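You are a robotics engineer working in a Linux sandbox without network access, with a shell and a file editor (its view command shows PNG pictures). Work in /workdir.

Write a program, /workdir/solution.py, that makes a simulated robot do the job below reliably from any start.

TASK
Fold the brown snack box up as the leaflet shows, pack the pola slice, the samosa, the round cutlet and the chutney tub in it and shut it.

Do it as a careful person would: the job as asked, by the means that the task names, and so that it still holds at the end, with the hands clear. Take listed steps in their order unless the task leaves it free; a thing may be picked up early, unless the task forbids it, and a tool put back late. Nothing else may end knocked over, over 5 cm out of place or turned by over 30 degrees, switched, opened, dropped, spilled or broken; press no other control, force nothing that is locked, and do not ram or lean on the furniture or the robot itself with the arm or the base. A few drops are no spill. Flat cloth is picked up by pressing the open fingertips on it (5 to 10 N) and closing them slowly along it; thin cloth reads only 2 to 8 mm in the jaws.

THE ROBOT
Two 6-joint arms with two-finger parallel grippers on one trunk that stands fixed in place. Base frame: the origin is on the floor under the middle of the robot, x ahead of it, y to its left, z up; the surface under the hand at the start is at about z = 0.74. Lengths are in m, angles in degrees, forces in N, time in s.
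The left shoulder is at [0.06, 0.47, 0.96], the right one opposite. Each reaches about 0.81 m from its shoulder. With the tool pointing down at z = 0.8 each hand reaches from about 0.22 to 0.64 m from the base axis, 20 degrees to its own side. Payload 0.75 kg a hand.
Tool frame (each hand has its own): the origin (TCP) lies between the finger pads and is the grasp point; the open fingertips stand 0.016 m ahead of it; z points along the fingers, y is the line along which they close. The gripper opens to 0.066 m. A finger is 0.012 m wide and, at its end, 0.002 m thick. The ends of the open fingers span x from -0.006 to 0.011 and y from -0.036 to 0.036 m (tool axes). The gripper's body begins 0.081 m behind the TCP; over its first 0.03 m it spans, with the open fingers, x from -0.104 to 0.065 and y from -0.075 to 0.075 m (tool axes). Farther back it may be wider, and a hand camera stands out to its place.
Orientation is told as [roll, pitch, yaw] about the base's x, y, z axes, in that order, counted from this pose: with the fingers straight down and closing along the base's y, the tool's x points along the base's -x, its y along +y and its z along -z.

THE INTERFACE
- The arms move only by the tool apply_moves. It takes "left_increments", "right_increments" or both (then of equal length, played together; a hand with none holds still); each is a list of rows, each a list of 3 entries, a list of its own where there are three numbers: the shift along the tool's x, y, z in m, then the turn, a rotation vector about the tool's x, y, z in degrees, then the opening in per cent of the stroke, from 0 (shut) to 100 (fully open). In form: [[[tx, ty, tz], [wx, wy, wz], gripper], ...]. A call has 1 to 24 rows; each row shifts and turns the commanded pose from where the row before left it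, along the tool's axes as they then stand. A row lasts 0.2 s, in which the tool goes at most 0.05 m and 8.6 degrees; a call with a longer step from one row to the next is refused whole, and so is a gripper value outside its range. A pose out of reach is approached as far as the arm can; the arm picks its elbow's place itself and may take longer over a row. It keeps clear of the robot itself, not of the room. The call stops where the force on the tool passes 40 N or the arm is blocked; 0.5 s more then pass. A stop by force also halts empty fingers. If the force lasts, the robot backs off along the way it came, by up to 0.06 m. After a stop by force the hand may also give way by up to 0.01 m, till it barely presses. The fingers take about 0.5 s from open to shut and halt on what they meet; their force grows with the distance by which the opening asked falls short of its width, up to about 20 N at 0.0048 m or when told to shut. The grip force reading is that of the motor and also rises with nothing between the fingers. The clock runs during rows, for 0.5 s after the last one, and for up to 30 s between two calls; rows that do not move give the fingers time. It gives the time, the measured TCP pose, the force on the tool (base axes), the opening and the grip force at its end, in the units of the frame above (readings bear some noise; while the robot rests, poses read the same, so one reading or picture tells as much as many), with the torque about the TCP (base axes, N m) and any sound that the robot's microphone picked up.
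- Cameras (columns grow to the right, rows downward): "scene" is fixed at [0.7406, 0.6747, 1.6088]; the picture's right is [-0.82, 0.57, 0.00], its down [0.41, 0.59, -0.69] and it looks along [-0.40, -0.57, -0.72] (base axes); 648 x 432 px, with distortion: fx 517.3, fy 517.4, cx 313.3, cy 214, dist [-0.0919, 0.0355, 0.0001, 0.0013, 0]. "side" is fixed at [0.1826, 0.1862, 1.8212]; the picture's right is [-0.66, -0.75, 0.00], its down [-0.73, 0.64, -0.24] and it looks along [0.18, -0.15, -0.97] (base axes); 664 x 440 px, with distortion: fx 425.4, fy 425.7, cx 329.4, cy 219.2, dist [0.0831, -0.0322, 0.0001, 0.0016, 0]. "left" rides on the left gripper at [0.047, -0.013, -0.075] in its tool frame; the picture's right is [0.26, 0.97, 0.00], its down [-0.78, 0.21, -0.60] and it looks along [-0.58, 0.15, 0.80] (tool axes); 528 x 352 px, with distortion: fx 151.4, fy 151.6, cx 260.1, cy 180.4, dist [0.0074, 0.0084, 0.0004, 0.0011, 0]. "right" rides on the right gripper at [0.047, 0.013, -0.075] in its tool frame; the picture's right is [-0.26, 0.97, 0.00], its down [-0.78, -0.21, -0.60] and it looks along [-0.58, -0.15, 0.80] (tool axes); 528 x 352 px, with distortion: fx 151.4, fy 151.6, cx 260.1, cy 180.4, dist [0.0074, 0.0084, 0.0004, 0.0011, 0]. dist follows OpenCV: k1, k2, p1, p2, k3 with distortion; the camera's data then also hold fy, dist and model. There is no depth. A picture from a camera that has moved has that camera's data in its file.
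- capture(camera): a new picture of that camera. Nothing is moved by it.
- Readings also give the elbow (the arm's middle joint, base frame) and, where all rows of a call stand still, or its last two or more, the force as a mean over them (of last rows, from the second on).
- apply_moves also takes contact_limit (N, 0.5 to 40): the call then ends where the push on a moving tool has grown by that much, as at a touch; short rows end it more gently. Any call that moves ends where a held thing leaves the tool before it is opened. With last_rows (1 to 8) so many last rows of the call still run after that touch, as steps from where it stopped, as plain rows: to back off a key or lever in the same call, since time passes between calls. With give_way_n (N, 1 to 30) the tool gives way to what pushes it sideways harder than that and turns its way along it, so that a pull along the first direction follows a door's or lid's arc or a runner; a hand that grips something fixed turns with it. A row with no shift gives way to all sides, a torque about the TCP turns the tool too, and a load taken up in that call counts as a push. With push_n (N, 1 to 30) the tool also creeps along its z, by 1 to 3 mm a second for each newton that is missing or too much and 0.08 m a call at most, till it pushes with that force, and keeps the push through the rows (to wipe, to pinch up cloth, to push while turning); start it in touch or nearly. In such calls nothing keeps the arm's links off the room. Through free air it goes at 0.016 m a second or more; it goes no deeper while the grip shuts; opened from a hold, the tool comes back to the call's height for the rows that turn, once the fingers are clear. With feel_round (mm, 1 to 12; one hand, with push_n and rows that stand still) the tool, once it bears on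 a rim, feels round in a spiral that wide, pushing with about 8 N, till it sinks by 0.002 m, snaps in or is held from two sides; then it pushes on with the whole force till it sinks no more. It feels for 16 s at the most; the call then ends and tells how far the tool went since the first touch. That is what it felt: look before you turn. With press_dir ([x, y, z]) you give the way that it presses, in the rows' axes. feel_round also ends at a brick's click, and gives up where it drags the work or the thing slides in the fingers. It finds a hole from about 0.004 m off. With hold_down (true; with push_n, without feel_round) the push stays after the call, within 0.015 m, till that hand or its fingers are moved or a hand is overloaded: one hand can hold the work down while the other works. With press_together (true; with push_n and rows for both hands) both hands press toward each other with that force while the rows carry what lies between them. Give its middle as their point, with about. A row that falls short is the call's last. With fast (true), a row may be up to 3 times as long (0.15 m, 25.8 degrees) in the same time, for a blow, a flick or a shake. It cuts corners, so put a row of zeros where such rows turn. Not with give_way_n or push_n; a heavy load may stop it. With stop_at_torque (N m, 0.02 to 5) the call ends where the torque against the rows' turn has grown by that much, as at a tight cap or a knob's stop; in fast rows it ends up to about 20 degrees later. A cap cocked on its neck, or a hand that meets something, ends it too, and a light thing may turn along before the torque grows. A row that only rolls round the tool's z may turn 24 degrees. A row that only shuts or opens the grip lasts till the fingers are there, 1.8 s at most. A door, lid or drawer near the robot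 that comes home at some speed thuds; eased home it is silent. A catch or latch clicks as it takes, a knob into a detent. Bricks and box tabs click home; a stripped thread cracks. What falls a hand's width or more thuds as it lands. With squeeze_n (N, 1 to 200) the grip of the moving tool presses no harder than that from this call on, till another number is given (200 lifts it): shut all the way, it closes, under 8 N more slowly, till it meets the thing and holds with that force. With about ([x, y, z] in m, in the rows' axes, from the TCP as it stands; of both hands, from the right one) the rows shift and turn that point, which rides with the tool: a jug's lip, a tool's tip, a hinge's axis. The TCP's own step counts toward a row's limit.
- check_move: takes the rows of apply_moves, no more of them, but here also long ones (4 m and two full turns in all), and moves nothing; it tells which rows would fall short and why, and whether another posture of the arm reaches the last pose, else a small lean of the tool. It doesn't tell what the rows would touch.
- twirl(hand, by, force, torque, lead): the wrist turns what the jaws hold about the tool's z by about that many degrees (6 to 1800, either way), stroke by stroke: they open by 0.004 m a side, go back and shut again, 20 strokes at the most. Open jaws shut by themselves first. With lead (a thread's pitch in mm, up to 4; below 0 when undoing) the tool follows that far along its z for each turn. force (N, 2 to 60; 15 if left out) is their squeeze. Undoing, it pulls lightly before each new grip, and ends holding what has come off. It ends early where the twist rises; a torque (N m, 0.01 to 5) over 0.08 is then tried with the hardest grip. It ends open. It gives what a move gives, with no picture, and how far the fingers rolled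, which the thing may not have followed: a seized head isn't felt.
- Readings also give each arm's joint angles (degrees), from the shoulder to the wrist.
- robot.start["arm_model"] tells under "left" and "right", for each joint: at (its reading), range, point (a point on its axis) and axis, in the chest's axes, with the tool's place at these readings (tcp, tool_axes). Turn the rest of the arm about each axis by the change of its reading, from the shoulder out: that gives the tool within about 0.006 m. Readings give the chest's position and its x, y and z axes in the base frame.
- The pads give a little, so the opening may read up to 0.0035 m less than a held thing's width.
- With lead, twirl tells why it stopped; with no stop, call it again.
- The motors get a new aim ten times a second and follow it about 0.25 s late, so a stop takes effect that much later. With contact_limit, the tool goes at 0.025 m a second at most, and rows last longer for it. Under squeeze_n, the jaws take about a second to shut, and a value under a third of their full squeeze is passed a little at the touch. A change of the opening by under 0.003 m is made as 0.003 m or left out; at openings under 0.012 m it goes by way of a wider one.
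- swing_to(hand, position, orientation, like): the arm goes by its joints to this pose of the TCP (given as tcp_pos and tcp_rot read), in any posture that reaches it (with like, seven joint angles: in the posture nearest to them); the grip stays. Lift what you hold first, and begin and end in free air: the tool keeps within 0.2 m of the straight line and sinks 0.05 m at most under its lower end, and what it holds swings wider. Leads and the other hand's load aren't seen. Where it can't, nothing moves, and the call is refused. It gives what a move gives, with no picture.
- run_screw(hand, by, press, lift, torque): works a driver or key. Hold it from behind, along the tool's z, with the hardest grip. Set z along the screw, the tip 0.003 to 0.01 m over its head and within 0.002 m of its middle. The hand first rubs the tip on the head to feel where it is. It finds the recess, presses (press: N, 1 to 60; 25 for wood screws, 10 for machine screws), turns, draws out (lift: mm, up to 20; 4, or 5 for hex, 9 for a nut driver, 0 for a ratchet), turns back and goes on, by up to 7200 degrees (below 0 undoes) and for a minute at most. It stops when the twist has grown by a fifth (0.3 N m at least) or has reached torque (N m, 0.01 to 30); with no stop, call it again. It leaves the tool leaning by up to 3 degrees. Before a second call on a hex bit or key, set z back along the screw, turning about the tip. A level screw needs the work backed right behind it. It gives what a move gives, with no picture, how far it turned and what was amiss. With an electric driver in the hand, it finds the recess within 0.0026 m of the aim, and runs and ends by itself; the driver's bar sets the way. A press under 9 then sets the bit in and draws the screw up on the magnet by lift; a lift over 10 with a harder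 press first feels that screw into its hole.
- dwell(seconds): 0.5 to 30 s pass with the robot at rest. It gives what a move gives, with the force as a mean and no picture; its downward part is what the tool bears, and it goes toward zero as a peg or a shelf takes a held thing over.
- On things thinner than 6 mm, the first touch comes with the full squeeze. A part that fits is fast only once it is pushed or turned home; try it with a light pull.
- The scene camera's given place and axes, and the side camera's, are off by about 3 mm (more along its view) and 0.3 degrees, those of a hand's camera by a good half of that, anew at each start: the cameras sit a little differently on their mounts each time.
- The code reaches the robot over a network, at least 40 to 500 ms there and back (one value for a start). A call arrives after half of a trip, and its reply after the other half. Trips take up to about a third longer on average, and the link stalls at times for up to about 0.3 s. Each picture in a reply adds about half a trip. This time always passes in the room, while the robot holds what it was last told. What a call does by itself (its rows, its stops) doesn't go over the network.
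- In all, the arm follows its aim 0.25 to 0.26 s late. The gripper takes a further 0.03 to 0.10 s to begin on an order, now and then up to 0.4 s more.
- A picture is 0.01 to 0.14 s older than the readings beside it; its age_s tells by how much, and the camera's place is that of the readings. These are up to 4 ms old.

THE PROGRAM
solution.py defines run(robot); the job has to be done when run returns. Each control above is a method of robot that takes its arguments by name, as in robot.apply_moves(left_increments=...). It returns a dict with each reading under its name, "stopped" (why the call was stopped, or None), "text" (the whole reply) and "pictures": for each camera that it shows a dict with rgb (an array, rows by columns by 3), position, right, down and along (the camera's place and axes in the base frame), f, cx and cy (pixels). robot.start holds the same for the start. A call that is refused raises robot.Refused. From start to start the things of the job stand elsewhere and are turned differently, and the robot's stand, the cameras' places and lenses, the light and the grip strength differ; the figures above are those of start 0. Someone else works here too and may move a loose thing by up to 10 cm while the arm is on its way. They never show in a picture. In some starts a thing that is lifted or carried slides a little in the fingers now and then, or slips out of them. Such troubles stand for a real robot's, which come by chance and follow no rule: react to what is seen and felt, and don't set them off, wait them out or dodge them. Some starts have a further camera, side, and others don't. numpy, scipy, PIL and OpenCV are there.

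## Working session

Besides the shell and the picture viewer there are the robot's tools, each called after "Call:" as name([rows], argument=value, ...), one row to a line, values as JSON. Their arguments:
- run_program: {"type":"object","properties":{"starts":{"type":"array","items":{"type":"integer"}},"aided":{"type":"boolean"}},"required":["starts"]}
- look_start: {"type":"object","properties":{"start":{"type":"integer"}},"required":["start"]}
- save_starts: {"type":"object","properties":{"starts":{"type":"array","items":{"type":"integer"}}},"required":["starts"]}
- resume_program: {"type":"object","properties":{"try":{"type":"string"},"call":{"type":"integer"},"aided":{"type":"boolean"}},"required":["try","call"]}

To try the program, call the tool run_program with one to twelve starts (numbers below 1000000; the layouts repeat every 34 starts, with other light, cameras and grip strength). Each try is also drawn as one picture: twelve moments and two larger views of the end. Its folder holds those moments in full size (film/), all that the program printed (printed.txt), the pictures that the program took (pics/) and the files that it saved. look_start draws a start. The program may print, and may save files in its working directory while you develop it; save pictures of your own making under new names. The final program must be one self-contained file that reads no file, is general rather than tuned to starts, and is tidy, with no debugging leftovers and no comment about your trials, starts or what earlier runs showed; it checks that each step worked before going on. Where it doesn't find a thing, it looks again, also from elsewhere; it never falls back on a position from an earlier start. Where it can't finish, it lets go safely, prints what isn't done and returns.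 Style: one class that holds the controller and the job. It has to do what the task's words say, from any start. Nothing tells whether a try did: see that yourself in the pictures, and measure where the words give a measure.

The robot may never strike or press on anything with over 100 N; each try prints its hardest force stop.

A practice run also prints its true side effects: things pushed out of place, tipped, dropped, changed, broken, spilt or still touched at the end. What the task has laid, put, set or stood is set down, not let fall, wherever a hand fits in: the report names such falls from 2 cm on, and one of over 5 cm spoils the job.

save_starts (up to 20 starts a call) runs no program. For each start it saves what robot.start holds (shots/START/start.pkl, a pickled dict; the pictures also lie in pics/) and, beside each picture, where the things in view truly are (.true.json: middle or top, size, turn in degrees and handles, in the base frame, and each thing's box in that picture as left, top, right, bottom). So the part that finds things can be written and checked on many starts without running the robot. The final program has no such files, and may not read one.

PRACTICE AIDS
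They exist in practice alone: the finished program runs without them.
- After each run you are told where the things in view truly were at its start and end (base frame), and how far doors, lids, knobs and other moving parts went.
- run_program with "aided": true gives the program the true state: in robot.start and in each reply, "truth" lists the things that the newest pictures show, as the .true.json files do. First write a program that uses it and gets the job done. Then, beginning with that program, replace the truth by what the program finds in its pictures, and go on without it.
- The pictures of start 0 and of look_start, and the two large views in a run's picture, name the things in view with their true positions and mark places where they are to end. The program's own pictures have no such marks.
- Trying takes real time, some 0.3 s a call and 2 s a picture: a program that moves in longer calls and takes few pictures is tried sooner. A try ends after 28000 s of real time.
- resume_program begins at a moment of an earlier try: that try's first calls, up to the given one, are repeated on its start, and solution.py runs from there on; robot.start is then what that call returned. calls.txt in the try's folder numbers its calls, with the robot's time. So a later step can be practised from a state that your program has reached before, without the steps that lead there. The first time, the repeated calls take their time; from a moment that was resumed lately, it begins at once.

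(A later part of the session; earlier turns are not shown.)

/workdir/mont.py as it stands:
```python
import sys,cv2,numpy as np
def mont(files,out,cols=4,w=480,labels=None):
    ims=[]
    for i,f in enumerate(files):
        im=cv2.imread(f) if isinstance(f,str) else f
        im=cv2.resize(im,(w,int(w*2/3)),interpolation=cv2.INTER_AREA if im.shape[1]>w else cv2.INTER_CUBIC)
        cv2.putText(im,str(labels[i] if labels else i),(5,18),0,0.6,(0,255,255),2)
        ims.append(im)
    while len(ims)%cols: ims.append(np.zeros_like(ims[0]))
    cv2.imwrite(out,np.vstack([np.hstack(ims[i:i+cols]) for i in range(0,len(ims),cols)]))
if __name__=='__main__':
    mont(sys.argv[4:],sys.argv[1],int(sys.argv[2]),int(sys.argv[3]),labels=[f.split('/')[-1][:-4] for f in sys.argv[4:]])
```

View /workdir/v/a.png

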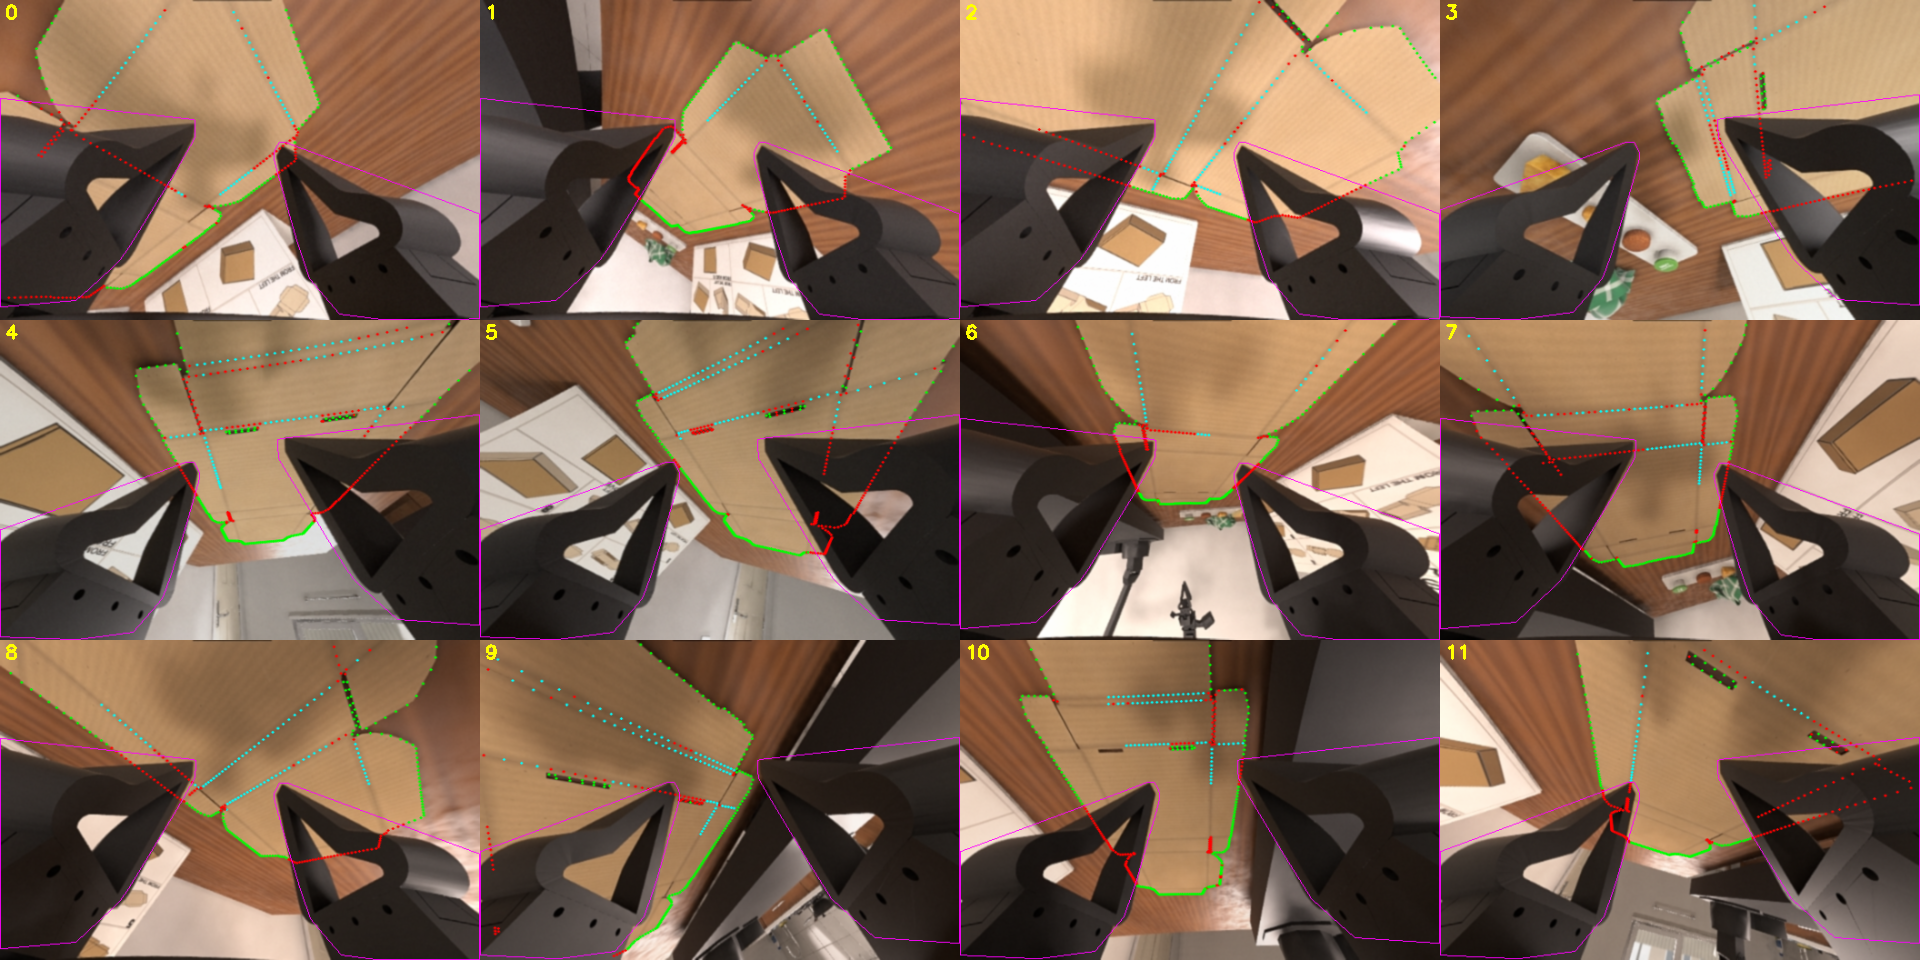

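```bash
cd /workdir; ls; cat dev.py; cat solution.py; cat o.sh lp.sh; ls runs | tail
```

```text
D.pkl
__pycache__
dev.py
geo.py
lp.sh
mont.py
o.sh
pics
runs
shots
solution.py
src
start0
t1.py
t2.py
t3.py
t4.py
t5.py
t6.py
tab.py
v
vis.py
import numpy as np, pickle, cv2, sys
from scipy.spatial.transform import Rotation as Ro
np.set_printoptions(precision=4,suppress=True,linewidth=200)
R0=np.diag([-1.,1,-1])
def rpy(a): return Ro.from_euler('xyz',a,degrees=True).as_matrix()@R0
def rot(ax,deg):
    ax=np.array(ax,float); return Ro.from_rotvec(ax/np.linalg.norm(ax)*np.radians(deg)).as_matrix()
X,Y,Z=np.eye(3)
class Kin:
    def __init__(s,m,chest=(0,0,.96)):
        k=[0,1,3,4,5,6]; s.at=np.array(m['at'])[k]; s.rng=np.array(m['range'])[k]
        s.pt=np.array(m['point'])[k]+chest; s.ax=np.array(m['axis'])[k]; s.ax/=np.linalg.norm(s.ax,axis=1)[:,None]
        s.tcp=np.array(m['tcp'])+chest; u,_,v=np.linalg.svd(np.array(m['tool_axes']).T); s.R=u@v
    def fk(s,q,jac=False):
        R=np.eye(3);t=np.zeros(3);A=[];P=[]
        Rs=Ro.from_rotvec(s.ax*np.radians(q-s.at)[:,None]).as_matrix()
        for i in range(6):
            A.append(R@s.ax[i]);P.append(R@s.pt[i]+t)
            t=t+R@(s.pt[i]-Rs[i]@s.pt[i]);R=R@Rs[i]
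        p=R@s.tcp+t
        if jac:
            A=np.array(A);P=np.array(P); return p,R@s.R,np.vstack([np.cross(A,p-P).T,A.T]),P
        return p,R@s.R
    def ik(s,p,R,q,n=40):
        q=np.array(q,float)
        for i in range(n):
            p1,R1,J,_=s.fk(q,True); e=np.r_[p-p1,.2*Ro.from_matrix(R@R1.T).as_rotvec()]; J[3:]*=.2
            if np.linalg.norm(e)<1e-5: break
            d=np.degrees(J.T@np.linalg.solve(J@J.T+1e-5*np.eye(6),e)); q=np.clip(q+d*min(1,20/np.abs(d).max()),s.rng[:,0],s.rng[:,1])
        return q,np.linalg.norm(e)
class Dev:
    def __init__(s,robot):
        sys.stdout=open('out.txt','w',buffering=1); s.r=robot; s.last=robot.start; s.log=[]; s.pics=[]
        s.kin={h:Kin(pickle.load(open('/workdir/shots/0/start.pkl','rb'))['arm_model'][h]) for h in('left','right')}
        s.cmd={h:s.pose(h) for h in('left','right')}; s.g={h:round(min(100,s.last[h+'_opening']/.066*100)) for h in s.cmd}
        s.T={}; s.upd(s.last)
    def upd(s,r):
        for t in r.get('truth',[]): s.T[t['name'].replace('brown snack box','').strip()]=t
    def pose(s,h): return np.array(s.last[h+'_tcp_pos']),rpy(s.last[h+'_tcp_rot'])
    def q(s,h): return np.array(s.last[h+'_joint angles'])[[0,1,3,4,5,6]]
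    def rows(s,h,wps,v,w):
        p0,Ra=s.cmd[h]; rows=[]
        for p,R,g in wps:
            p=np.array(p,float); rv=Ro.from_matrix(Ra.T@R).as_rotvec()
            n=int(max(np.linalg.norm(p-p0)/(v*.2),np.degrees(np.linalg.norm(rv))/(w*.2))+1); Rc=Ra
            for i in range(n):
                rows.append([(Rc.T@(p-p0)/n).tolist(),np.degrees(rv/n).tolist(),g]); Rc=Rc@Ro.from_rotvec(rv/n).as_matrix()
            p0,Ra=p,R
        s.cmd[h]=(p0,Ra); s.g[h]=g
        return rows
    def path(s,h,wps,v=.2,w=40,tag='',**kw):
        pp=s.cmd[h][0]; rows=s.rows(h,wps,v,w)
        for i in range(0,len(rows),24):
            r=s.r.apply_moves(**{h+'_increments':rows[i:i+24]},**kw); s.last=r; s.upd(r)
            if r['stopped']: break
        s.show(h,tag)
        extra=[l for l in r['text'].split('\n') if not any(l.startswith(k) for k in('left_','right_','time','chest','left joints','right joints','stops so far','stopped'))]
        if extra: print('   ',extra)
        if 'commanded pose is now' in r['text']: s.cmd[h]=s.pose(h)
        if 'now lies on the row' in r['text'] or 'push_n' in kw:
            u=s.cmd[h][1]@np.array(kw['press_dir']) if 'push_n' in kw else (s.cmd[h][0]-pp)/np.linalg.norm(s.cmd[h][0]-pp)
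            s.cmd[h]=(s.cmd[h][0]+u*(u@(s.pose(h)[0]-s.cmd[h][0])),s.cmd[h][1])
        s.log.append((h,s.cmd[h],{k:v for k,v in r.items() if k!='pictures'}))
        return r
    def show(s,h,tag=''):
        r=s.last; p,R=s.pose(h)
        print(f"{r['time']:6.1f} {tag} {h[0]} p",p,'err',np.round((p-s.cmd[h][0])*1e3,1),np.round(np.degrees(Ro.from_matrix(R@s.cmd[h][1].T).as_rotvec()),1),'F',r[h+'_wrist_force'],'o',r[h+'_opening'],s.ang(),(r['stopped'] or '')[:60])
    def go(s,h,p,R=None,g=None,**kw):
        return s.path(h,[(p,s.cmd[h][1] if R is None else R,s.g[h] if g is None else g)],**kw)
    def by(s,h,d,**kw): return s.go(h,s.cmd[h][0]+np.array(d),**kw)
    def cap(s,c):
        r=s.r.capture(camera=c); s.upd(r); s.pics.append((c,r['pictures'][c],{k:v for k,v in s.last.items() if k!='pictures'},r.get('truth'))); return r['pictures'][c]
    def ang(s):
        b=s.T['']; return f"box {b['centre']} {b['yaw']} {b['tilt']} "+' '.join(f"{''.join(w[0] for w in k.split())}={t['now']}" for k,t in s.T.items() if abs(t.get('now',0))>.4)
    def box(s):
        b=s.T['']; s.Rb=rot(Z,b['yaw']); s.pb=np.array(b['centre'][:2]+[.74])
    def B(s,x,y,z): return s.pb+s.Rb@np.array([x,y,z])
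    def save(s): pickle.dump((s.log,s.pics),open('log.pkl','wb'))
import sys; sys.path.insert(0,'/workdir')
from dev import *
def run(robot):
    d=Dev(robot); d.box(); rng=np.random.default_rng(1)
    for h,o,s in(('left','right',1),('right','left',-1)):
        d.go(o,[.3,-s*.42,1.05],rpy([0,0,0]),g=100); d.cap('side')
        q=d.q(h); n=0
        while n<26:
            p=d.B(rng.uniform(-.1,.1),rng.uniform(-.12,.3) if s>0 else rng.uniform(-.2,.0),rng.uniform(.08,.16))
            a=rng.uniform(0,6.28); R=rot([np.cos(a),np.sin(a),0],rng.uniform(0,35))@rpy([0,0,rng.uniform(-130,40)*s])
            q1,e=d.kin[h].ik(p,R,q)
            if e>1e-4 or q1[1]>66 or q1[2]<25 or q1[4]<20 or abs(q1[3])>80 or abs(q1[5])>150 or (p-R[:,2]*.2)[0]>.52 or (p-R[:,2]*.2)[0]<.25: continue
            q=q1;n+=1
            d.go(h,p,R,g=100); d.cap(h)
            for k in range(3):
                u=rng.normal(size=3); d.by(h,u/np.linalg.norm(u)*.025*[1,1,.6])
            d.by(h,[0,0,.03])
        d.by(h,[0,0,.1])
    d.save()
#!/bin/bash
r=$(ls -d runs/* | tail -1); cat $r/out.txt | cut -c1-${1:-330}
#!/bin/bash
# montage of the pictures of the newest run (skipping the start ones): lp.sh cols width [pattern]
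r=$(ls -d runs/* | tail -1); python3 mont.py v/a.png ${1:-3} ${2:-600} $(ls $r/pics/*.png | grep -v /000_ | grep -E "${3:-.}")
003_start0
004_start3
005_start3
006_start3
007_start3
008_start1
008_start6
```

```bash
cd /workdir; cat src/a_geom.py src/b_vision.py vis.py
```

```text
import cv2
import numpy as np
from scipy.spatial.transform import Rotation

X, Y, Z = np.eye(3)
TABLE = 0.74            # height of the table top
CARD = 0.003            # thickness of the card
STROKE = 0.066          # widest opening of a gripper
DOWN = np.diag([-1.0, 1.0, -1.0])


# ---------------------------------------------------------------- geometry

def unit(v):
    v = np.asarray(v, float)
    return v / np.maximum(np.linalg.norm(v, axis=-1, keepdims=True), 1e-12)


def spin(vector):
    """Rotation matrix of a rotation vector in radians."""
    return Rotation.from_rotvec(vector).as_matrix()


def turn(axis, degrees):
    return spin(unit(axis) * np.radians(degrees))


def rotvec(matrix):
    return Rotation.from_matrix(matrix).as_rotvec()


def from_rpy(angles):
    return Rotation.from_euler('xyz', angles, degrees=True).as_matrix() @ DOWN


def _panels():
    """The blank's panels: parent, a point of the crease, the way out from it, outline (flat, mm)."""
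    def mirrored(half):
        return half + [(-x, y) for x, y in reversed(half)]

    table = {
        'base': (None, (0, 0), (0, 1), mirrored([(96.5, -101.5), (96.5, 101.5)])),
        'front': ('base', (0, -101.5), (0, -1), mirrored([(96.5, -149.5), (96.5, -101.5)])),
        'top': ('front', (0, -149.5), (0, -1), mirrored([(93.5, -156), (93.5, -149.5)])),
        'inner': ('top', (0, -156), (0, -1), mirrored([(90.5, -202.5), (93.5, -156)])),
        'back': ('base', (0, 101.5), (0, 1), mirrored([(96.5, 101.5), (96.5, 149.5)])),
        'lid': ('back', (0, 149.5), (0, 1), mirrored([(92, 149.5), (92, 343.5)])),
        'tuck': ('lid', (0, 343.5), (0, 1), mirrored([(85.5, 343.5), (75.5, 383.5)])),
    }
    for s, tag in ((-1, 'near'), (1, 'far')):
        for name, parent, crease, out, outline in (
                ('side', 'base', (96.5, 0), (1, 0), [(96.5, -98.5), (144, -98.5), (144, 98.5), (96.5, 98.5)]),
                ('front ear', tag + ' side', (120, -98.5), (0, -1),
                 [(99.5, -157.5), (133, -157.5), (142, -137), (142, -98.5), (99.5, -98.5)]),
                ('back ear', tag + ' side', (120, 98.5), (0, 1),
                 [(99.5, 98.5), (142, 98.5), (142, 135), (132, 154.5), (99.5, 154.5)]),
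                ('wing', 'lid', (92, 250), (1, 0),
                 [(92, 156.5), (101, 159.5), (110, 167), (121, 181), (131.5, 200), (131.5, 320.5), (92, 336.5)])):
            points = [(s * x, y) for x, y in outline][::s]
            table[f'{tag} {name}'] = (parent, (s * crease[0], crease[1]), (s * out[0], out[1]), points)

    def lift(points):
        points = np.array(points, float)
        return np.concatenate([points, np.zeros(points.shape[:-1] + (1,))], -1)

    return {name: dict(parent=parent, crease=lift(crease) / 1000, out=lift(out), axis=np.cross(lift(out), Z),
                       outline=lift(outline) / 1000)
            for name, (parent, crease, out, outline) in table.items()}


PANELS = _panels()
NAMES = list(PANELS)
CREASES = NAMES[1:]


def _chain(name):
    return [] if name == 'base' else _chain(PANELS[name]['parent']) + [name]


MOVED_BY = np.array([[crease in _chain(name) for crease in CREASES] for name in NAMES])


def panel_frames(box):
    """Rotation and shift that take each panel from the flat blank to its place in the base frame."""
    frames = {'base': (box['R'], box['p'])}
    for name in CREASES:
        panel = PANELS[name]
        R, t = frames[panel['parent']]
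        fold = turn(panel['axis'], box[name])
        frames[name] = (R @ fold, t + R @ (panel['crease'] - fold @ panel['crease']))
    return frames


def flat_box(x, y, yaw):
    return dict({name: 0.0 for name in CREASES}, p=np.array([x, y, TABLE + CARD / 2]), R=turn(Z, yaw))


def yaw_of(R):
    return np.degrees(np.arctan2(R[1, 0], R[0, 0]))


def _rim_samples(step=0.006):
    """Points along all panel edges and slots: panel, place, outward normal, panel joined there (or -1)."""
    rows = []

    def along(index, a, b, joined):
        length = np.linalg.norm(b - a)
        count = max(1, int(length / step))
        for t in (np.arange(count) + 0.5) / count:
            point = a + t * (b - a)
            normal = np.cross(unit(b - a), Z)
            rows.append((index, point, normal, joined(point + 0.001 * normal)))

    def neighbour(point):
        for index, name in enumerate(NAMES):
            if cv2.pointPolygonTest(PANELS[name]['outline'][:, :2].astype('f') * 1000,
                                    tuple(point[:2] * 1000), False) > 0:
                return index
        return -1

    for index, name in enumerate(NAMES):
        outline = PANELS[name]['outline']
        for a, b in zip(outline, np.roll(outline, -1, 0)):
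            along(index, a, b, neighbour)
    for s in (-1, 1):
        slot = np.array([[-18, -2.2, 0], [-18, 2.2, 0], [18, 2.2, 0], [18, -2.2, 0]]) / 1000 + [s * 0.053, -0.095, 0]
        for a, b in zip(slot, np.roll(slot, -1, 0)):
            along(0, a, b, lambda point: -2)
    index, point, normal, joined = (np.array(column) for column in zip(*rows))
    tab = (index == NAMES.index('inner')) & (normal[:, 1] < -0.9) & (abs(abs(point[:, 0]) - 0.0525) < 0.017)
    point[tab, 1] -= 0.003
    return index, point, normal, joined


RIM_PANEL, RIM_POINT, RIM_NORMAL, RIM_JOINED = _rim_samples()

FINGER = np.array([(x, y, z) for xs, ys, z in (((-2, 8), (0, 2), 16), ((-15, 25), (5, 26), -40),
                                               ((-17, 31), (6, 29), -55), ((-10, 24), (7, 29), -66))
                   for x in xs for y in ys]) / 1000


def finger_points(side, opening):
    """Corners of one finger in the tool frame."""
    return (FINGER + [0, opening / 2, 0]) * [1, side, 1]


# ---------------------------------------------------------------- pictures

def camera_pose(picture):
    u, _, v = np.linalg.svd(np.array([picture['right'], picture['down'], picture['along']], float))
    return np.array(picture['position'], float), u @ v


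def make_view(picture, mount=None, opening=0.0):
    """A picture with its camera and colour measures; mount is a hand camera's pose in the tool frame."""
    position, axes = camera_pose(picture)
    tool = None if mount is None else (position - axes.T @ mount[1] @ mount[0], axes.T @ mount[1])
    smooth = cv2.GaussianBlur(picture['rgb'].astype('f'), (0, 0), 0.7)
    red, green, blue = np.moveaxis(np.log(smooth + 10), -1, 0)
    view = dict(position=position, axes=axes,
                focus=np.array([picture['f'], picture.get('fy', picture['f'])]),
                centre=np.array([picture['cx'], picture['cy']]),
                dist=np.array(picture.get('dist', [0] * 5), float),
                rgb=smooth, tan=2 * green - red - blue, warm=red - blue, light=green,
                hidden=np.zeros(red.shape, 'f'), tool=tool)
    if tool is not None:
        for side in (-1, 1):
            corners = tool[0] + finger_points(side, opening) @ tool[1].T
            between = np.concatenate([corners[:, None] * t + corners * (1 - t) for t in (0, 0.25, 0.5)])
            pixels, _ = project(view, between.reshape(-1, 3))
            cv2.fillConvexPoly(view['hidden'], cv2.convexHull(np.round(pixels).astype(np.int32)), 1)
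        view['hidden'] = cv2.dilate(view['hidden'], np.ones((7, 7)))
    return view


def project(view, points):
    local = (points - view['position']) @ view['axes'].T
    depth = local[..., 2]
    x, y = np.moveaxis(local[..., :2] / np.maximum(depth, 1e-3)[..., None], -1, 0)
    k1, k2, p1, p2, k3 = view['dist']
    r2 = np.minimum(x * x + y * y, 1.3 * np.sum((view['centre'] / view['focus']) ** 2))
    scale = 1 + r2 * (k1 + r2 * (k2 + r2 * k3))
    near = np.clip(np.stack([x, y]), -2.5, 2.5)
    u = x * scale + 2 * p1 * near[0] * near[1] + p2 * (r2 + 2 * near[0] ** 2)
    v = y * scale + p1 * (r2 + 2 * near[1] ** 2) + 2 * p2 * near[0] * near[1]
    return np.stack([u, v], -1) * view['focus'] + view['centre'], depth


def rays(view, pixels):
    camera = np.array([[view['focus'][0], 0, view['centre'][0]], [0, view['focus'][1], view['centre'][1]], [0, 0, 1]])
    flat = cv2.undistortPoints(np.asarray(pixels, float).reshape(-1, 1, 2), camera, view['dist'])[:, 0]
    return unit(np.c_[flat, np.ones(len(flat))] @ view['axes'])


def sample(image, pixels, outside=0.0):
    return cv2.remap(image, pixels[..., 0].astype('f'), pixels[..., 1].astype('f'), cv2.INTER_LINEAR,
                     borderMode=cv2.BORDER_CONSTANT, borderValue=outside)


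def moved_view(view, about, motion):
    """The view with its camera, and the tool that carries it, turned about a point and shifted."""
    R = spin(motion[3:])
    moved = dict(view, position=about + R @ (view['position'] - about) + motion[:3], axes=view['axes'] @ R.T)
    if view['tool'] is not None:
        moved['tool'] = (about + R @ (view['tool'][0] - about) + motion[:3], R @ view['tool'][1])
    return moved


def panel_hits(frames, origin, directions):
    """Distance along each ray to each panel, infinite where it misses."""
    hits = np.full((len(directions), len(NAMES)), np.inf)
    for index, name in enumerate(NAMES):
        R, t = frames[name]
        start, heading = (origin - t) @ R, directions @ R
        reach = -start[2] / np.where(abs(heading[:, 2]) < 1e-6, 1e-6, heading[:, 2])
        point = start[:2] + reach[:, None] * heading[:, :2]
        corner = PANELS[name]['outline'][:, :2]
        edge = np.roll(corner, -1, 0) - corner
        offset = point[:, None] - corner
        inside = (edge[:, 0] * offset[..., 1] - edge[:, 1] * offset[..., 0] >= 0).all(1) & (reach > 0)
        hits[inside, index] = reach[inside]
    return hits


def visible_rims(view, frames):
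    """The card's edges that this camera can see, with their pixels, normals and what lies behind them."""
    R = np.array([frames[name][0] for name in NAMES])[RIM_PANEL]
    t = np.array([frames[name][1] for name in NAMES])[RIM_PANEL]
    middle = np.einsum('nij,nj->ni', R, RIM_POINT) + t
    outward, face = np.einsum('nij,nj->ni', R, RIM_NORMAL), R[:, :, 2]
    tangent = np.cross(face, outward)
    sight = middle - view['position']
    across = unit(np.cross(tangent, sight))
    across *= np.where(np.sum(across * outward, 1) < 0, -1, 1)[:, None]
    lean = np.sum(across * face, 1)
    joined = RIM_JOINED >= 0
    point = middle + CARD / 2 * np.where(joined[:, None], across, np.sign(lean)[:, None] * face)
    pixel, depth = project(view, point)
    step = project(view, point + 1e-4 * tangent)[0] - pixel
    normal = unit(np.c_[step[:, 1], -step[:, 0]])
    normal *= np.sign(np.sum(normal * (project(view, point + 1e-4 * across)[0] - pixel), 1))[:, None]
    height, width = view['tan'].shape
    distance = np.linalg.norm(sight, axis=1)
    seen = (depth > 0.02) & (pixel > 3).all(1) & (pixel < [width - 4, height - 4]).all(1)
    everyone = np.arange(len(point))
    front = panel_hits(frames, view['position'], unit(point - view['position']))
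    front[everyone, RIM_PANEL] = np.inf
    front[everyone[joined], RIM_JOINED[joined]] = np.inf
    seen &= front.min(1) > distance - 0.004
    margin = np.maximum(0.001, distance / view['focus'][0])[:, None]
    behind = panel_hits(frames, view['position'], unit(point + margin * across - view['position']))
    behind[everyone, RIM_PANEL] = np.inf
    bare = ~np.isfinite(behind.min(1))
    over = ~bare & (abs(np.sum(unit(sight) * np.array([frames[n][0][:, 2] for n in NAMES])[behind.argmin(1)], 1))
                    * (behind.min(1) - distance).clip(0, 1) > 0.008)
    other = np.array([frames[name][0][:, 2] for name in NAMES])[np.maximum(RIM_JOINED, 0)]
    facing = np.sum(face * unit(sight), 1)
    skyline = facing * np.sum(other * sight, 1) < 0
    close = distance < 0.0016 * view['focus'][0]
    edge = np.where(joined, skyline & (RIM_JOINED > RIM_PANEL), (RIM_JOINED == -1) | (close & (abs(lean) < 0.7)))
    edge &= seen & (bare | over)
    level = joined & seen & (RIM_JOINED > RIM_PANEL) & (np.sum(face * other, 1) > 0.97) & (facing < -0.25) & close
    point = np.where(level[:, None], middle + CARD / 2 * face, point)
    keep = np.flatnonzero(edge | level)
    pixel = project(view, point[keep])[0]
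    scale = np.sum((project(view, (point + 1e-4 * outward)[keep])[0] - pixel) * normal[keep], 1) / 0.1
    spacing = 0.006 * np.linalg.norm(step, axis=1) / 1e-4
    weight = np.clip(spacing / 4, 0.15, 1.5) * np.where(level, 0.4, np.where(bare, 1, 0.6))
    return dict(index=keep, point=point[keep], pixel=pixel, normal=normal[keep], bare=bare[keep],
                crease=level[keep], scale=abs(scale), weight=weight[keep])


def find_creases(view, rims, reach):
    """Offset of the dark line of each flat crease along its normal in pixels, and how clear it is."""
    step = np.maximum(rims['scale'], 0.7)[:, None]
    offsets = np.arange(-10, 11)
    normal = rims['normal']
    tangent = normal[:, ::-1] * [1, -1] * step
    grid = rims['pixel'][:, None] + (offsets * step)[..., None] * normal[:, None]
    light = sum(sample(view['light'], grid + t * tangent[:, None]) for t in (-3, -1.5, 0, 1.5, 3)) / 5
    light = (light[:, :-2] + light[:, 1:-1] + light[:, 2:]) / 3
    blocked = ((sample(view['hidden'], grid, 1.0) > 0) | (sample(view['warm'], grid) < 0.3)).any(1)
    dip = (light[:, :-8] + light[:, 8:]) / 2 - light[:, 4:-4]
    depth = np.minimum(light[:, :-8], light[:, 8:]) - light[:, 4:-4]
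    best = 1 + np.argmax(dip[:, 1:-1], 1)
    rows = np.arange(len(best))
    a, b, c = (dip[rows, best + i] for i in (-1, 0, 1))
    offset = (best - 5 + np.clip((a - c) / np.minimum(2 * (a - 2 * b + c), -1e-6), -0.7, 0.7)) * step[:, 0]
    return offset, np.clip(depth[rows, best] / 0.015 - 1, 0, 1) * ~blocked * (b < 0.15) * (reach <= 8)


def find_edges(view, rims, reach):
    """Offset of the nearest fitting edge along each rim's normal in pixels, and how clear it is."""
    offsets = np.arange(-reach - 4, reach + 5)
    normal = rims['normal']
    tangent = normal[:, ::-1] * [1, -1]
    grid = rims['pixel'][:, None] + offsets[:, None] * normal[:, None]

    def profile(key, outside=0.0):
        return sum(sample(view[key], grid + t * tangent[:, None], outside) for t in (-1.5, 0, 1.5)) / 3

    def sides(values):
        count = 2 * reach + 1
        return (sum(values[:, i:i + count] for i in (1, 2, 3)) / 3, sum(values[:, i:i + count] for i in (5, 6, 7)) / 3)

    tan, warm, light, rgb = profile('tan'), profile('warm'), profile('light'), profile('rgb')
    (tan_in, tan_out), (warm_in, warm_out), (light_in, light_out) = sides(tan), sides(warm), sides(light)
    hidden_in, hidden_out = sides(profile('hidden', 1.0))
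    free = (hidden_in + hidden_out == 0) & (warm_in > 0.3) & ((warm_out > 0.3) | (light_out > light_in))
    contrast = abs(light[:, 3:-5] - light[:, 5:-3])
    clear = np.where(rims['bare'][:, None], (tan_in - tan_out) / 0.1 * (1 + np.minimum(contrast, 0.3)),
                     np.minimum(contrast / 0.06, 2) * (tan_out > tan_in - 0.08)) * free
    clear = np.minimum(clear, 2.5)
    best = np.argmax(clear * (1 - 0.4 * (offsets[4:-4] / reach) ** 2), 1)
    rows = np.arange(len(best))
    slope = np.linalg.norm(np.log(rgb[:, 2:] + 30) - np.log(rgb[:, :-2] + 30), axis=2)
    peak = best + 2 + np.argmax(slope[rows[:, None], best[:, None] + [2, 3, 4]], 1)
    a, b, c = (slope[rows, peak + i] for i in (-1, 0, 1))
    fine = np.clip((a - c) / np.minimum(2 * (a - 2 * b + c), -1e-6), -0.7, 0.7)
    edges = offsets[peak + 1] + fine, np.clip((clear[rows, best] - 0.5) / 0.5, 0, 1)
    return np.where(rims['crease'], find_creases(view, rims, reach), edges)


def fit_box(box, views, box_play, crease_play, view_play, reaches=(12, 12, 8, 5, 3, 3)):
    """Fit the box and the cameras to the card's edges in the pictures.

    box_play and view_play give how far off the six pose numbers may be (m, rad), crease_play the same
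    for the named creases (degrees). Returns the box, the views, the share of each panel's visible edges
    that was found, and the covariance of all numbers."""
    play = np.concatenate([box_play, [np.radians(crease_play.get(name, 0)) for name in CREASES], *view_play])
    play = np.maximum(play, 1e-7)
    pivots = [view['position'] if view['tool'] is None else view['tool'][0] for view in views]
    first = 6 + len(CREASES)
    state = np.zeros(len(play))

    def current():
        fitted = dict(box, p=box['p'] + state[:3], R=spin(state[3:6]) @ box['R'])
        for name, change in zip(CREASES, state[6:first]):
            fitted[name] = box[name] + np.degrees(change)
        return fitted, [moved_view(view, pivot, state[first + 6 * i:first + 6 * i + 6])
                        for i, (view, pivot) in enumerate(zip(views, pivots))]

    for reach in reaches:
        fitted, cameras = current()
        frames = panel_frames(fitted)
        axes = np.array([frames[name][0] @ PANELS[name]['axis'] for name in CREASES])
        hinges = np.array([frames[name][0] @ PANELS[name]['crease'] + frames[name][1] for name in CREASES])
        rows, offsets, weights, counted, panels = [np.zeros((0, len(play)))], [[]], [[]], [[]], [np.zeros(0, int)]
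        for i, view in enumerate(cameras):
            rims = visible_rims(view, frames)
            if not len(rims['index']):
                continue
            offset, clear = find_edges(view, rims, reach)
            point, panel = rims['point'], RIM_PANEL[rims['index']]
            pull = np.stack([np.sum((project(view, point + 1e-4 * axis)[0] - rims['pixel']) * rims['normal'], 1)
                             for axis in (X, Y, Z)], 1) / 1e-4
            row = np.zeros((len(point), len(play)))
            row[:, :3], row[:, 3:6] = pull, np.cross(point - fitted['p'], pull)
            row[:, 6:first] = np.sum(np.cross(axes, point[:, None] - hinges) * pull[:, None], 2) * MOVED_BY[panel]
            row[:, first + 6 * i:first + 6 * i + 6] = -np.c_[pull, np.cross(point - pivots[i], pull)]
            noise = np.hypot(0.5, 0.0004 * np.linalg.norm(pull, axis=1))
            rows.append(row / noise[:, None])
            offsets.append(offset / noise)
            weights.append(clear * rims['weight'] / 4)
            spot = rims['pixel'][:, None]
            open_view = (sample(view['hidden'], spot, 1.0) == 0) & (sample(view['warm'], spot) > 0.25)
            counted.append(open_view[:, 0] * rims['weight'] / 4)
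            panels.append(panel)
        rows, offsets, weights, counted, panels = map(np.concatenate, (rows, offsets, weights, counted, panels))
        change = np.zeros(len(play))
        for width in np.geomspace(max(2.0, 1.2 * reach), max(1.5, 0.4 * reach), 5):
            trust = weights / (1 + ((offsets - rows @ change) / width) ** 2) ** 2
            normal = (rows.T * trust) @ rows * np.outer(play, play) + np.eye(len(play))
            change = play * np.linalg.solve(normal, play * ((rows.T * trust) @ offsets) - state / play)
        state += change
    found = np.minimum(weights, counted) * (abs(offsets - rows @ change) < 2.5)
    support = {name: (4 * found[panels == i].sum(), 4 * counted[panels == i].sum()) for i, name in enumerate(NAMES)}
    return (*current(), support, np.linalg.inv(normal) * np.outer(play, play))
import os
exec(''.join(open('/workdir/src/'+f).read() for f in ('a_geom.py','b_vision.py')))
import pickle
from mont import mont
np.set_printoptions(precision=4,suppress=True,linewidth=200)
TN={'front':'front wall','top':'wall top','inner':'inner wall','back':'back wall','lid':'lid','tuck':'lid flap','near side':'left side','far side':'right side','near front ear':'left front ear','far front ear':'right front ear','near back ear':'left back ear','far back ear':'right back ear','near wing':'left lid wing','far wing':'right lid wing'}
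def true_box(truth,old=None):
    T={t['name'].replace('brown snack box','').strip():t for t in truth}
    b=dict(old) if old else flat_box(0,0,0)
    if '' in T:
        b['p']=np.array(T['']['centre'][:2]+[.7415]); b['R']=turn(Z,T['']['yaw'])
    for k,n in TN.items():
        if n in T: b[k]=T[n]['now']
    return b
def draw(view,box,scale=1,allr=False):
    im=cv2.resize(view['rgb'].clip(0,255).astype('u1')[...,::-1],None,fx=scale,fy=scale,interpolation=cv2.INTER_CUBIC)
    r=visible_rims(view,panel_frames(box))
    if len(r['index']):
        off,cl=find_edges(view,r,3)
        for p,b,o,c in zip(r['pixel'],r['bare'],off,cl):
            col=((0,255,0) if b else (255,255,0)) if c>.3 and abs(o)<1.6 else (0,0,255)
            cv2.circle(im,tuple(np.round(((p+.5)*scale-.5)*16).astype(int)),int(14*scale**.5),col,-1,cv2.LINE_AA,4)
    cs,_=cv2.findContours(cv2.resize(view['hidden'],None,fx=scale,fy=scale).astype('u1'),0,2); cv2.drawContours(im,cs,-1,(255,0,255),1)
    return im
def mounts(st):
    m={}
    for h in('left','right'):
        p,A=camera_pose(st['pictures'][h]); R=from_rpy(st[h+'_tcp_rot']); m[h]=(R.T@(p-np.array(st[h+'_tcp_pos'])),A@R)
    return m
def start_of(run): return pickle.load(open(f"/workdir/shots/{run.split('start')[1]}/start.pkl",'rb'))
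def hand_view(n,c,r,M):
    return make_view(c,M[n],r[n+'_opening']) if n in M else make_view(c)
```

View /workdir/start0/pics/000_scene.png

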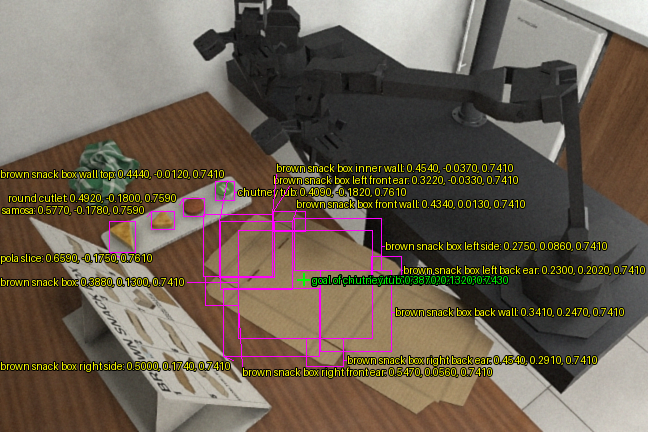

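```bash
cd /workdir; cat t6.py; ls v; python3 -c "
import json
d=json.load(open('shots/3/pics/000_side.true.json')) if False else None
import glob
f=glob.glob('shots/3/**/*side*.true.json',recursive=True)[0]
for t in json.load(open(f)): print(t)
"
```

```text
from dev import *
from scipy.optimize import least_squares
K={h:Kin(pickle.load(open('shots/0/start.pkl','rb'))['arm_model'][h]) for h in('left','right')}
np.set_printoptions(precision=3)
def plot(xs,ys,W=300,H=220,t=''):
    im=np.full((H,W,3),255,'u1'); x0,x1,y0,y1=xs.min(),xs.max(),ys.min(),ys.max()
    for i,(x,y) in enumerate(zip(xs,ys)): cv2.circle(im,(int(10+(x-x0)/(x1-x0)*(W-20)),int(H-10-(y-y0)/(y1-y0)*(H-40))),2,(0,0,200) if i%5==4 else (200,0,0),-1)
    cv2.putText(im,f'{t} x {x0:.1f}..{x1:.1f} y {y0:.2f}..{y1:.2f}',(3,14),0,.45,(0,0,0)); return im
ims=[]
log,pics=pickle.load(open(f'runs/008_start6/log.pkl','rb'))
st=pickle.load(open('shots/6/start.pkl','rb'))
for H in K:
    A=[];prev=None;M=[];G=[]
    p0=np.array(st[H+'_tcp_pos']); print(H,p0,st[H+'_tcp_rot'])
    for h,cmd,r in log:
        if h!=H: continue
        q=np.array(r[h+'_joint angles'])[[0,1,3,4,5,6]]
        p,R,J,P=K[h].fk(q,True)
        qm,_=K[h].ik(np.array(r[h+'_tcp_pos']),rpy(r[h+'_tcp_rot']),q)
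        qc,e=K[h].ik(*cmd,q)
        tau=J.T@np.r_[r[h+'_wrist_force'],r[h+'_ft_torque']]
        if prev is not None:
            A.append(np.r_[qm-qc,tau,qc-prev,q]); T=np.eye(6); T[:3,3:]=np.cross(np.eye(3),cmd[0]-p0).T*1; M.append(np.degrees(np.linalg.solve(J,T)))
            ax=J[3:].T; com=[(P[2]+P[1])/2,(P[3]+P[2])/2,P[4],P[4]+.11*R[:,2]-.02*R[:,0]]; ms=[.9,.8,.5,.9]
            G.append([sum(m*np.cross(c-P[j],-9.8*Z)@ax[j] for k,(m,c) in enumerate(zip(ms,com)) if k>=min(j-1,3) ) if j else 0 for j in range(6)])
        prev=qc
    A=np.array(A);M=np.array(M);G=np.array(G); S=np.tanh(A[:,12:18]/.7); ok=abs(A[:,12:18])>1.2
    def res(x): return ((A[:,:6]-M@x[:6]+S*x[6:12]-G*x[12:18]-x[18:24]*0)*ok).ravel()
    f=least_squares(res,np.zeros(24),loss='soft_l1',f_scale=.2); x=f.x
    print('off',x[:3]*1e3,np.degrees(x[3:6]),'\nfric',x[6:12],'\ngrav',x[12:18],'\nres',np.sqrt((f.fun.reshape(-1,6)**2).sum(0)/ok.sum(0)))
    E=A[:,:6]-M@x[:6]
    ims.append(np.hstack([plot(np.clip(A[:,12+j],-6,6),E[:,j]-G[:,j]*x[12+j],t=f'e{j}') for j in range(6)]))
    ims.append(np.hstack([plot(G[:,j]+1e-6*A[:,18+j],E[:,j]+S[:,j]*x[6+j],t=f'grav{j}') for j in range(6)]))
    ims.append(np.hstack([plot(E[:,j],A[:,6+j],t=f'tau{j}') for j in range(6)]))
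cv2.imwrite('v/a.png',np.vstack(ims))
a.png
b.png
blank.png
time_s
things
```

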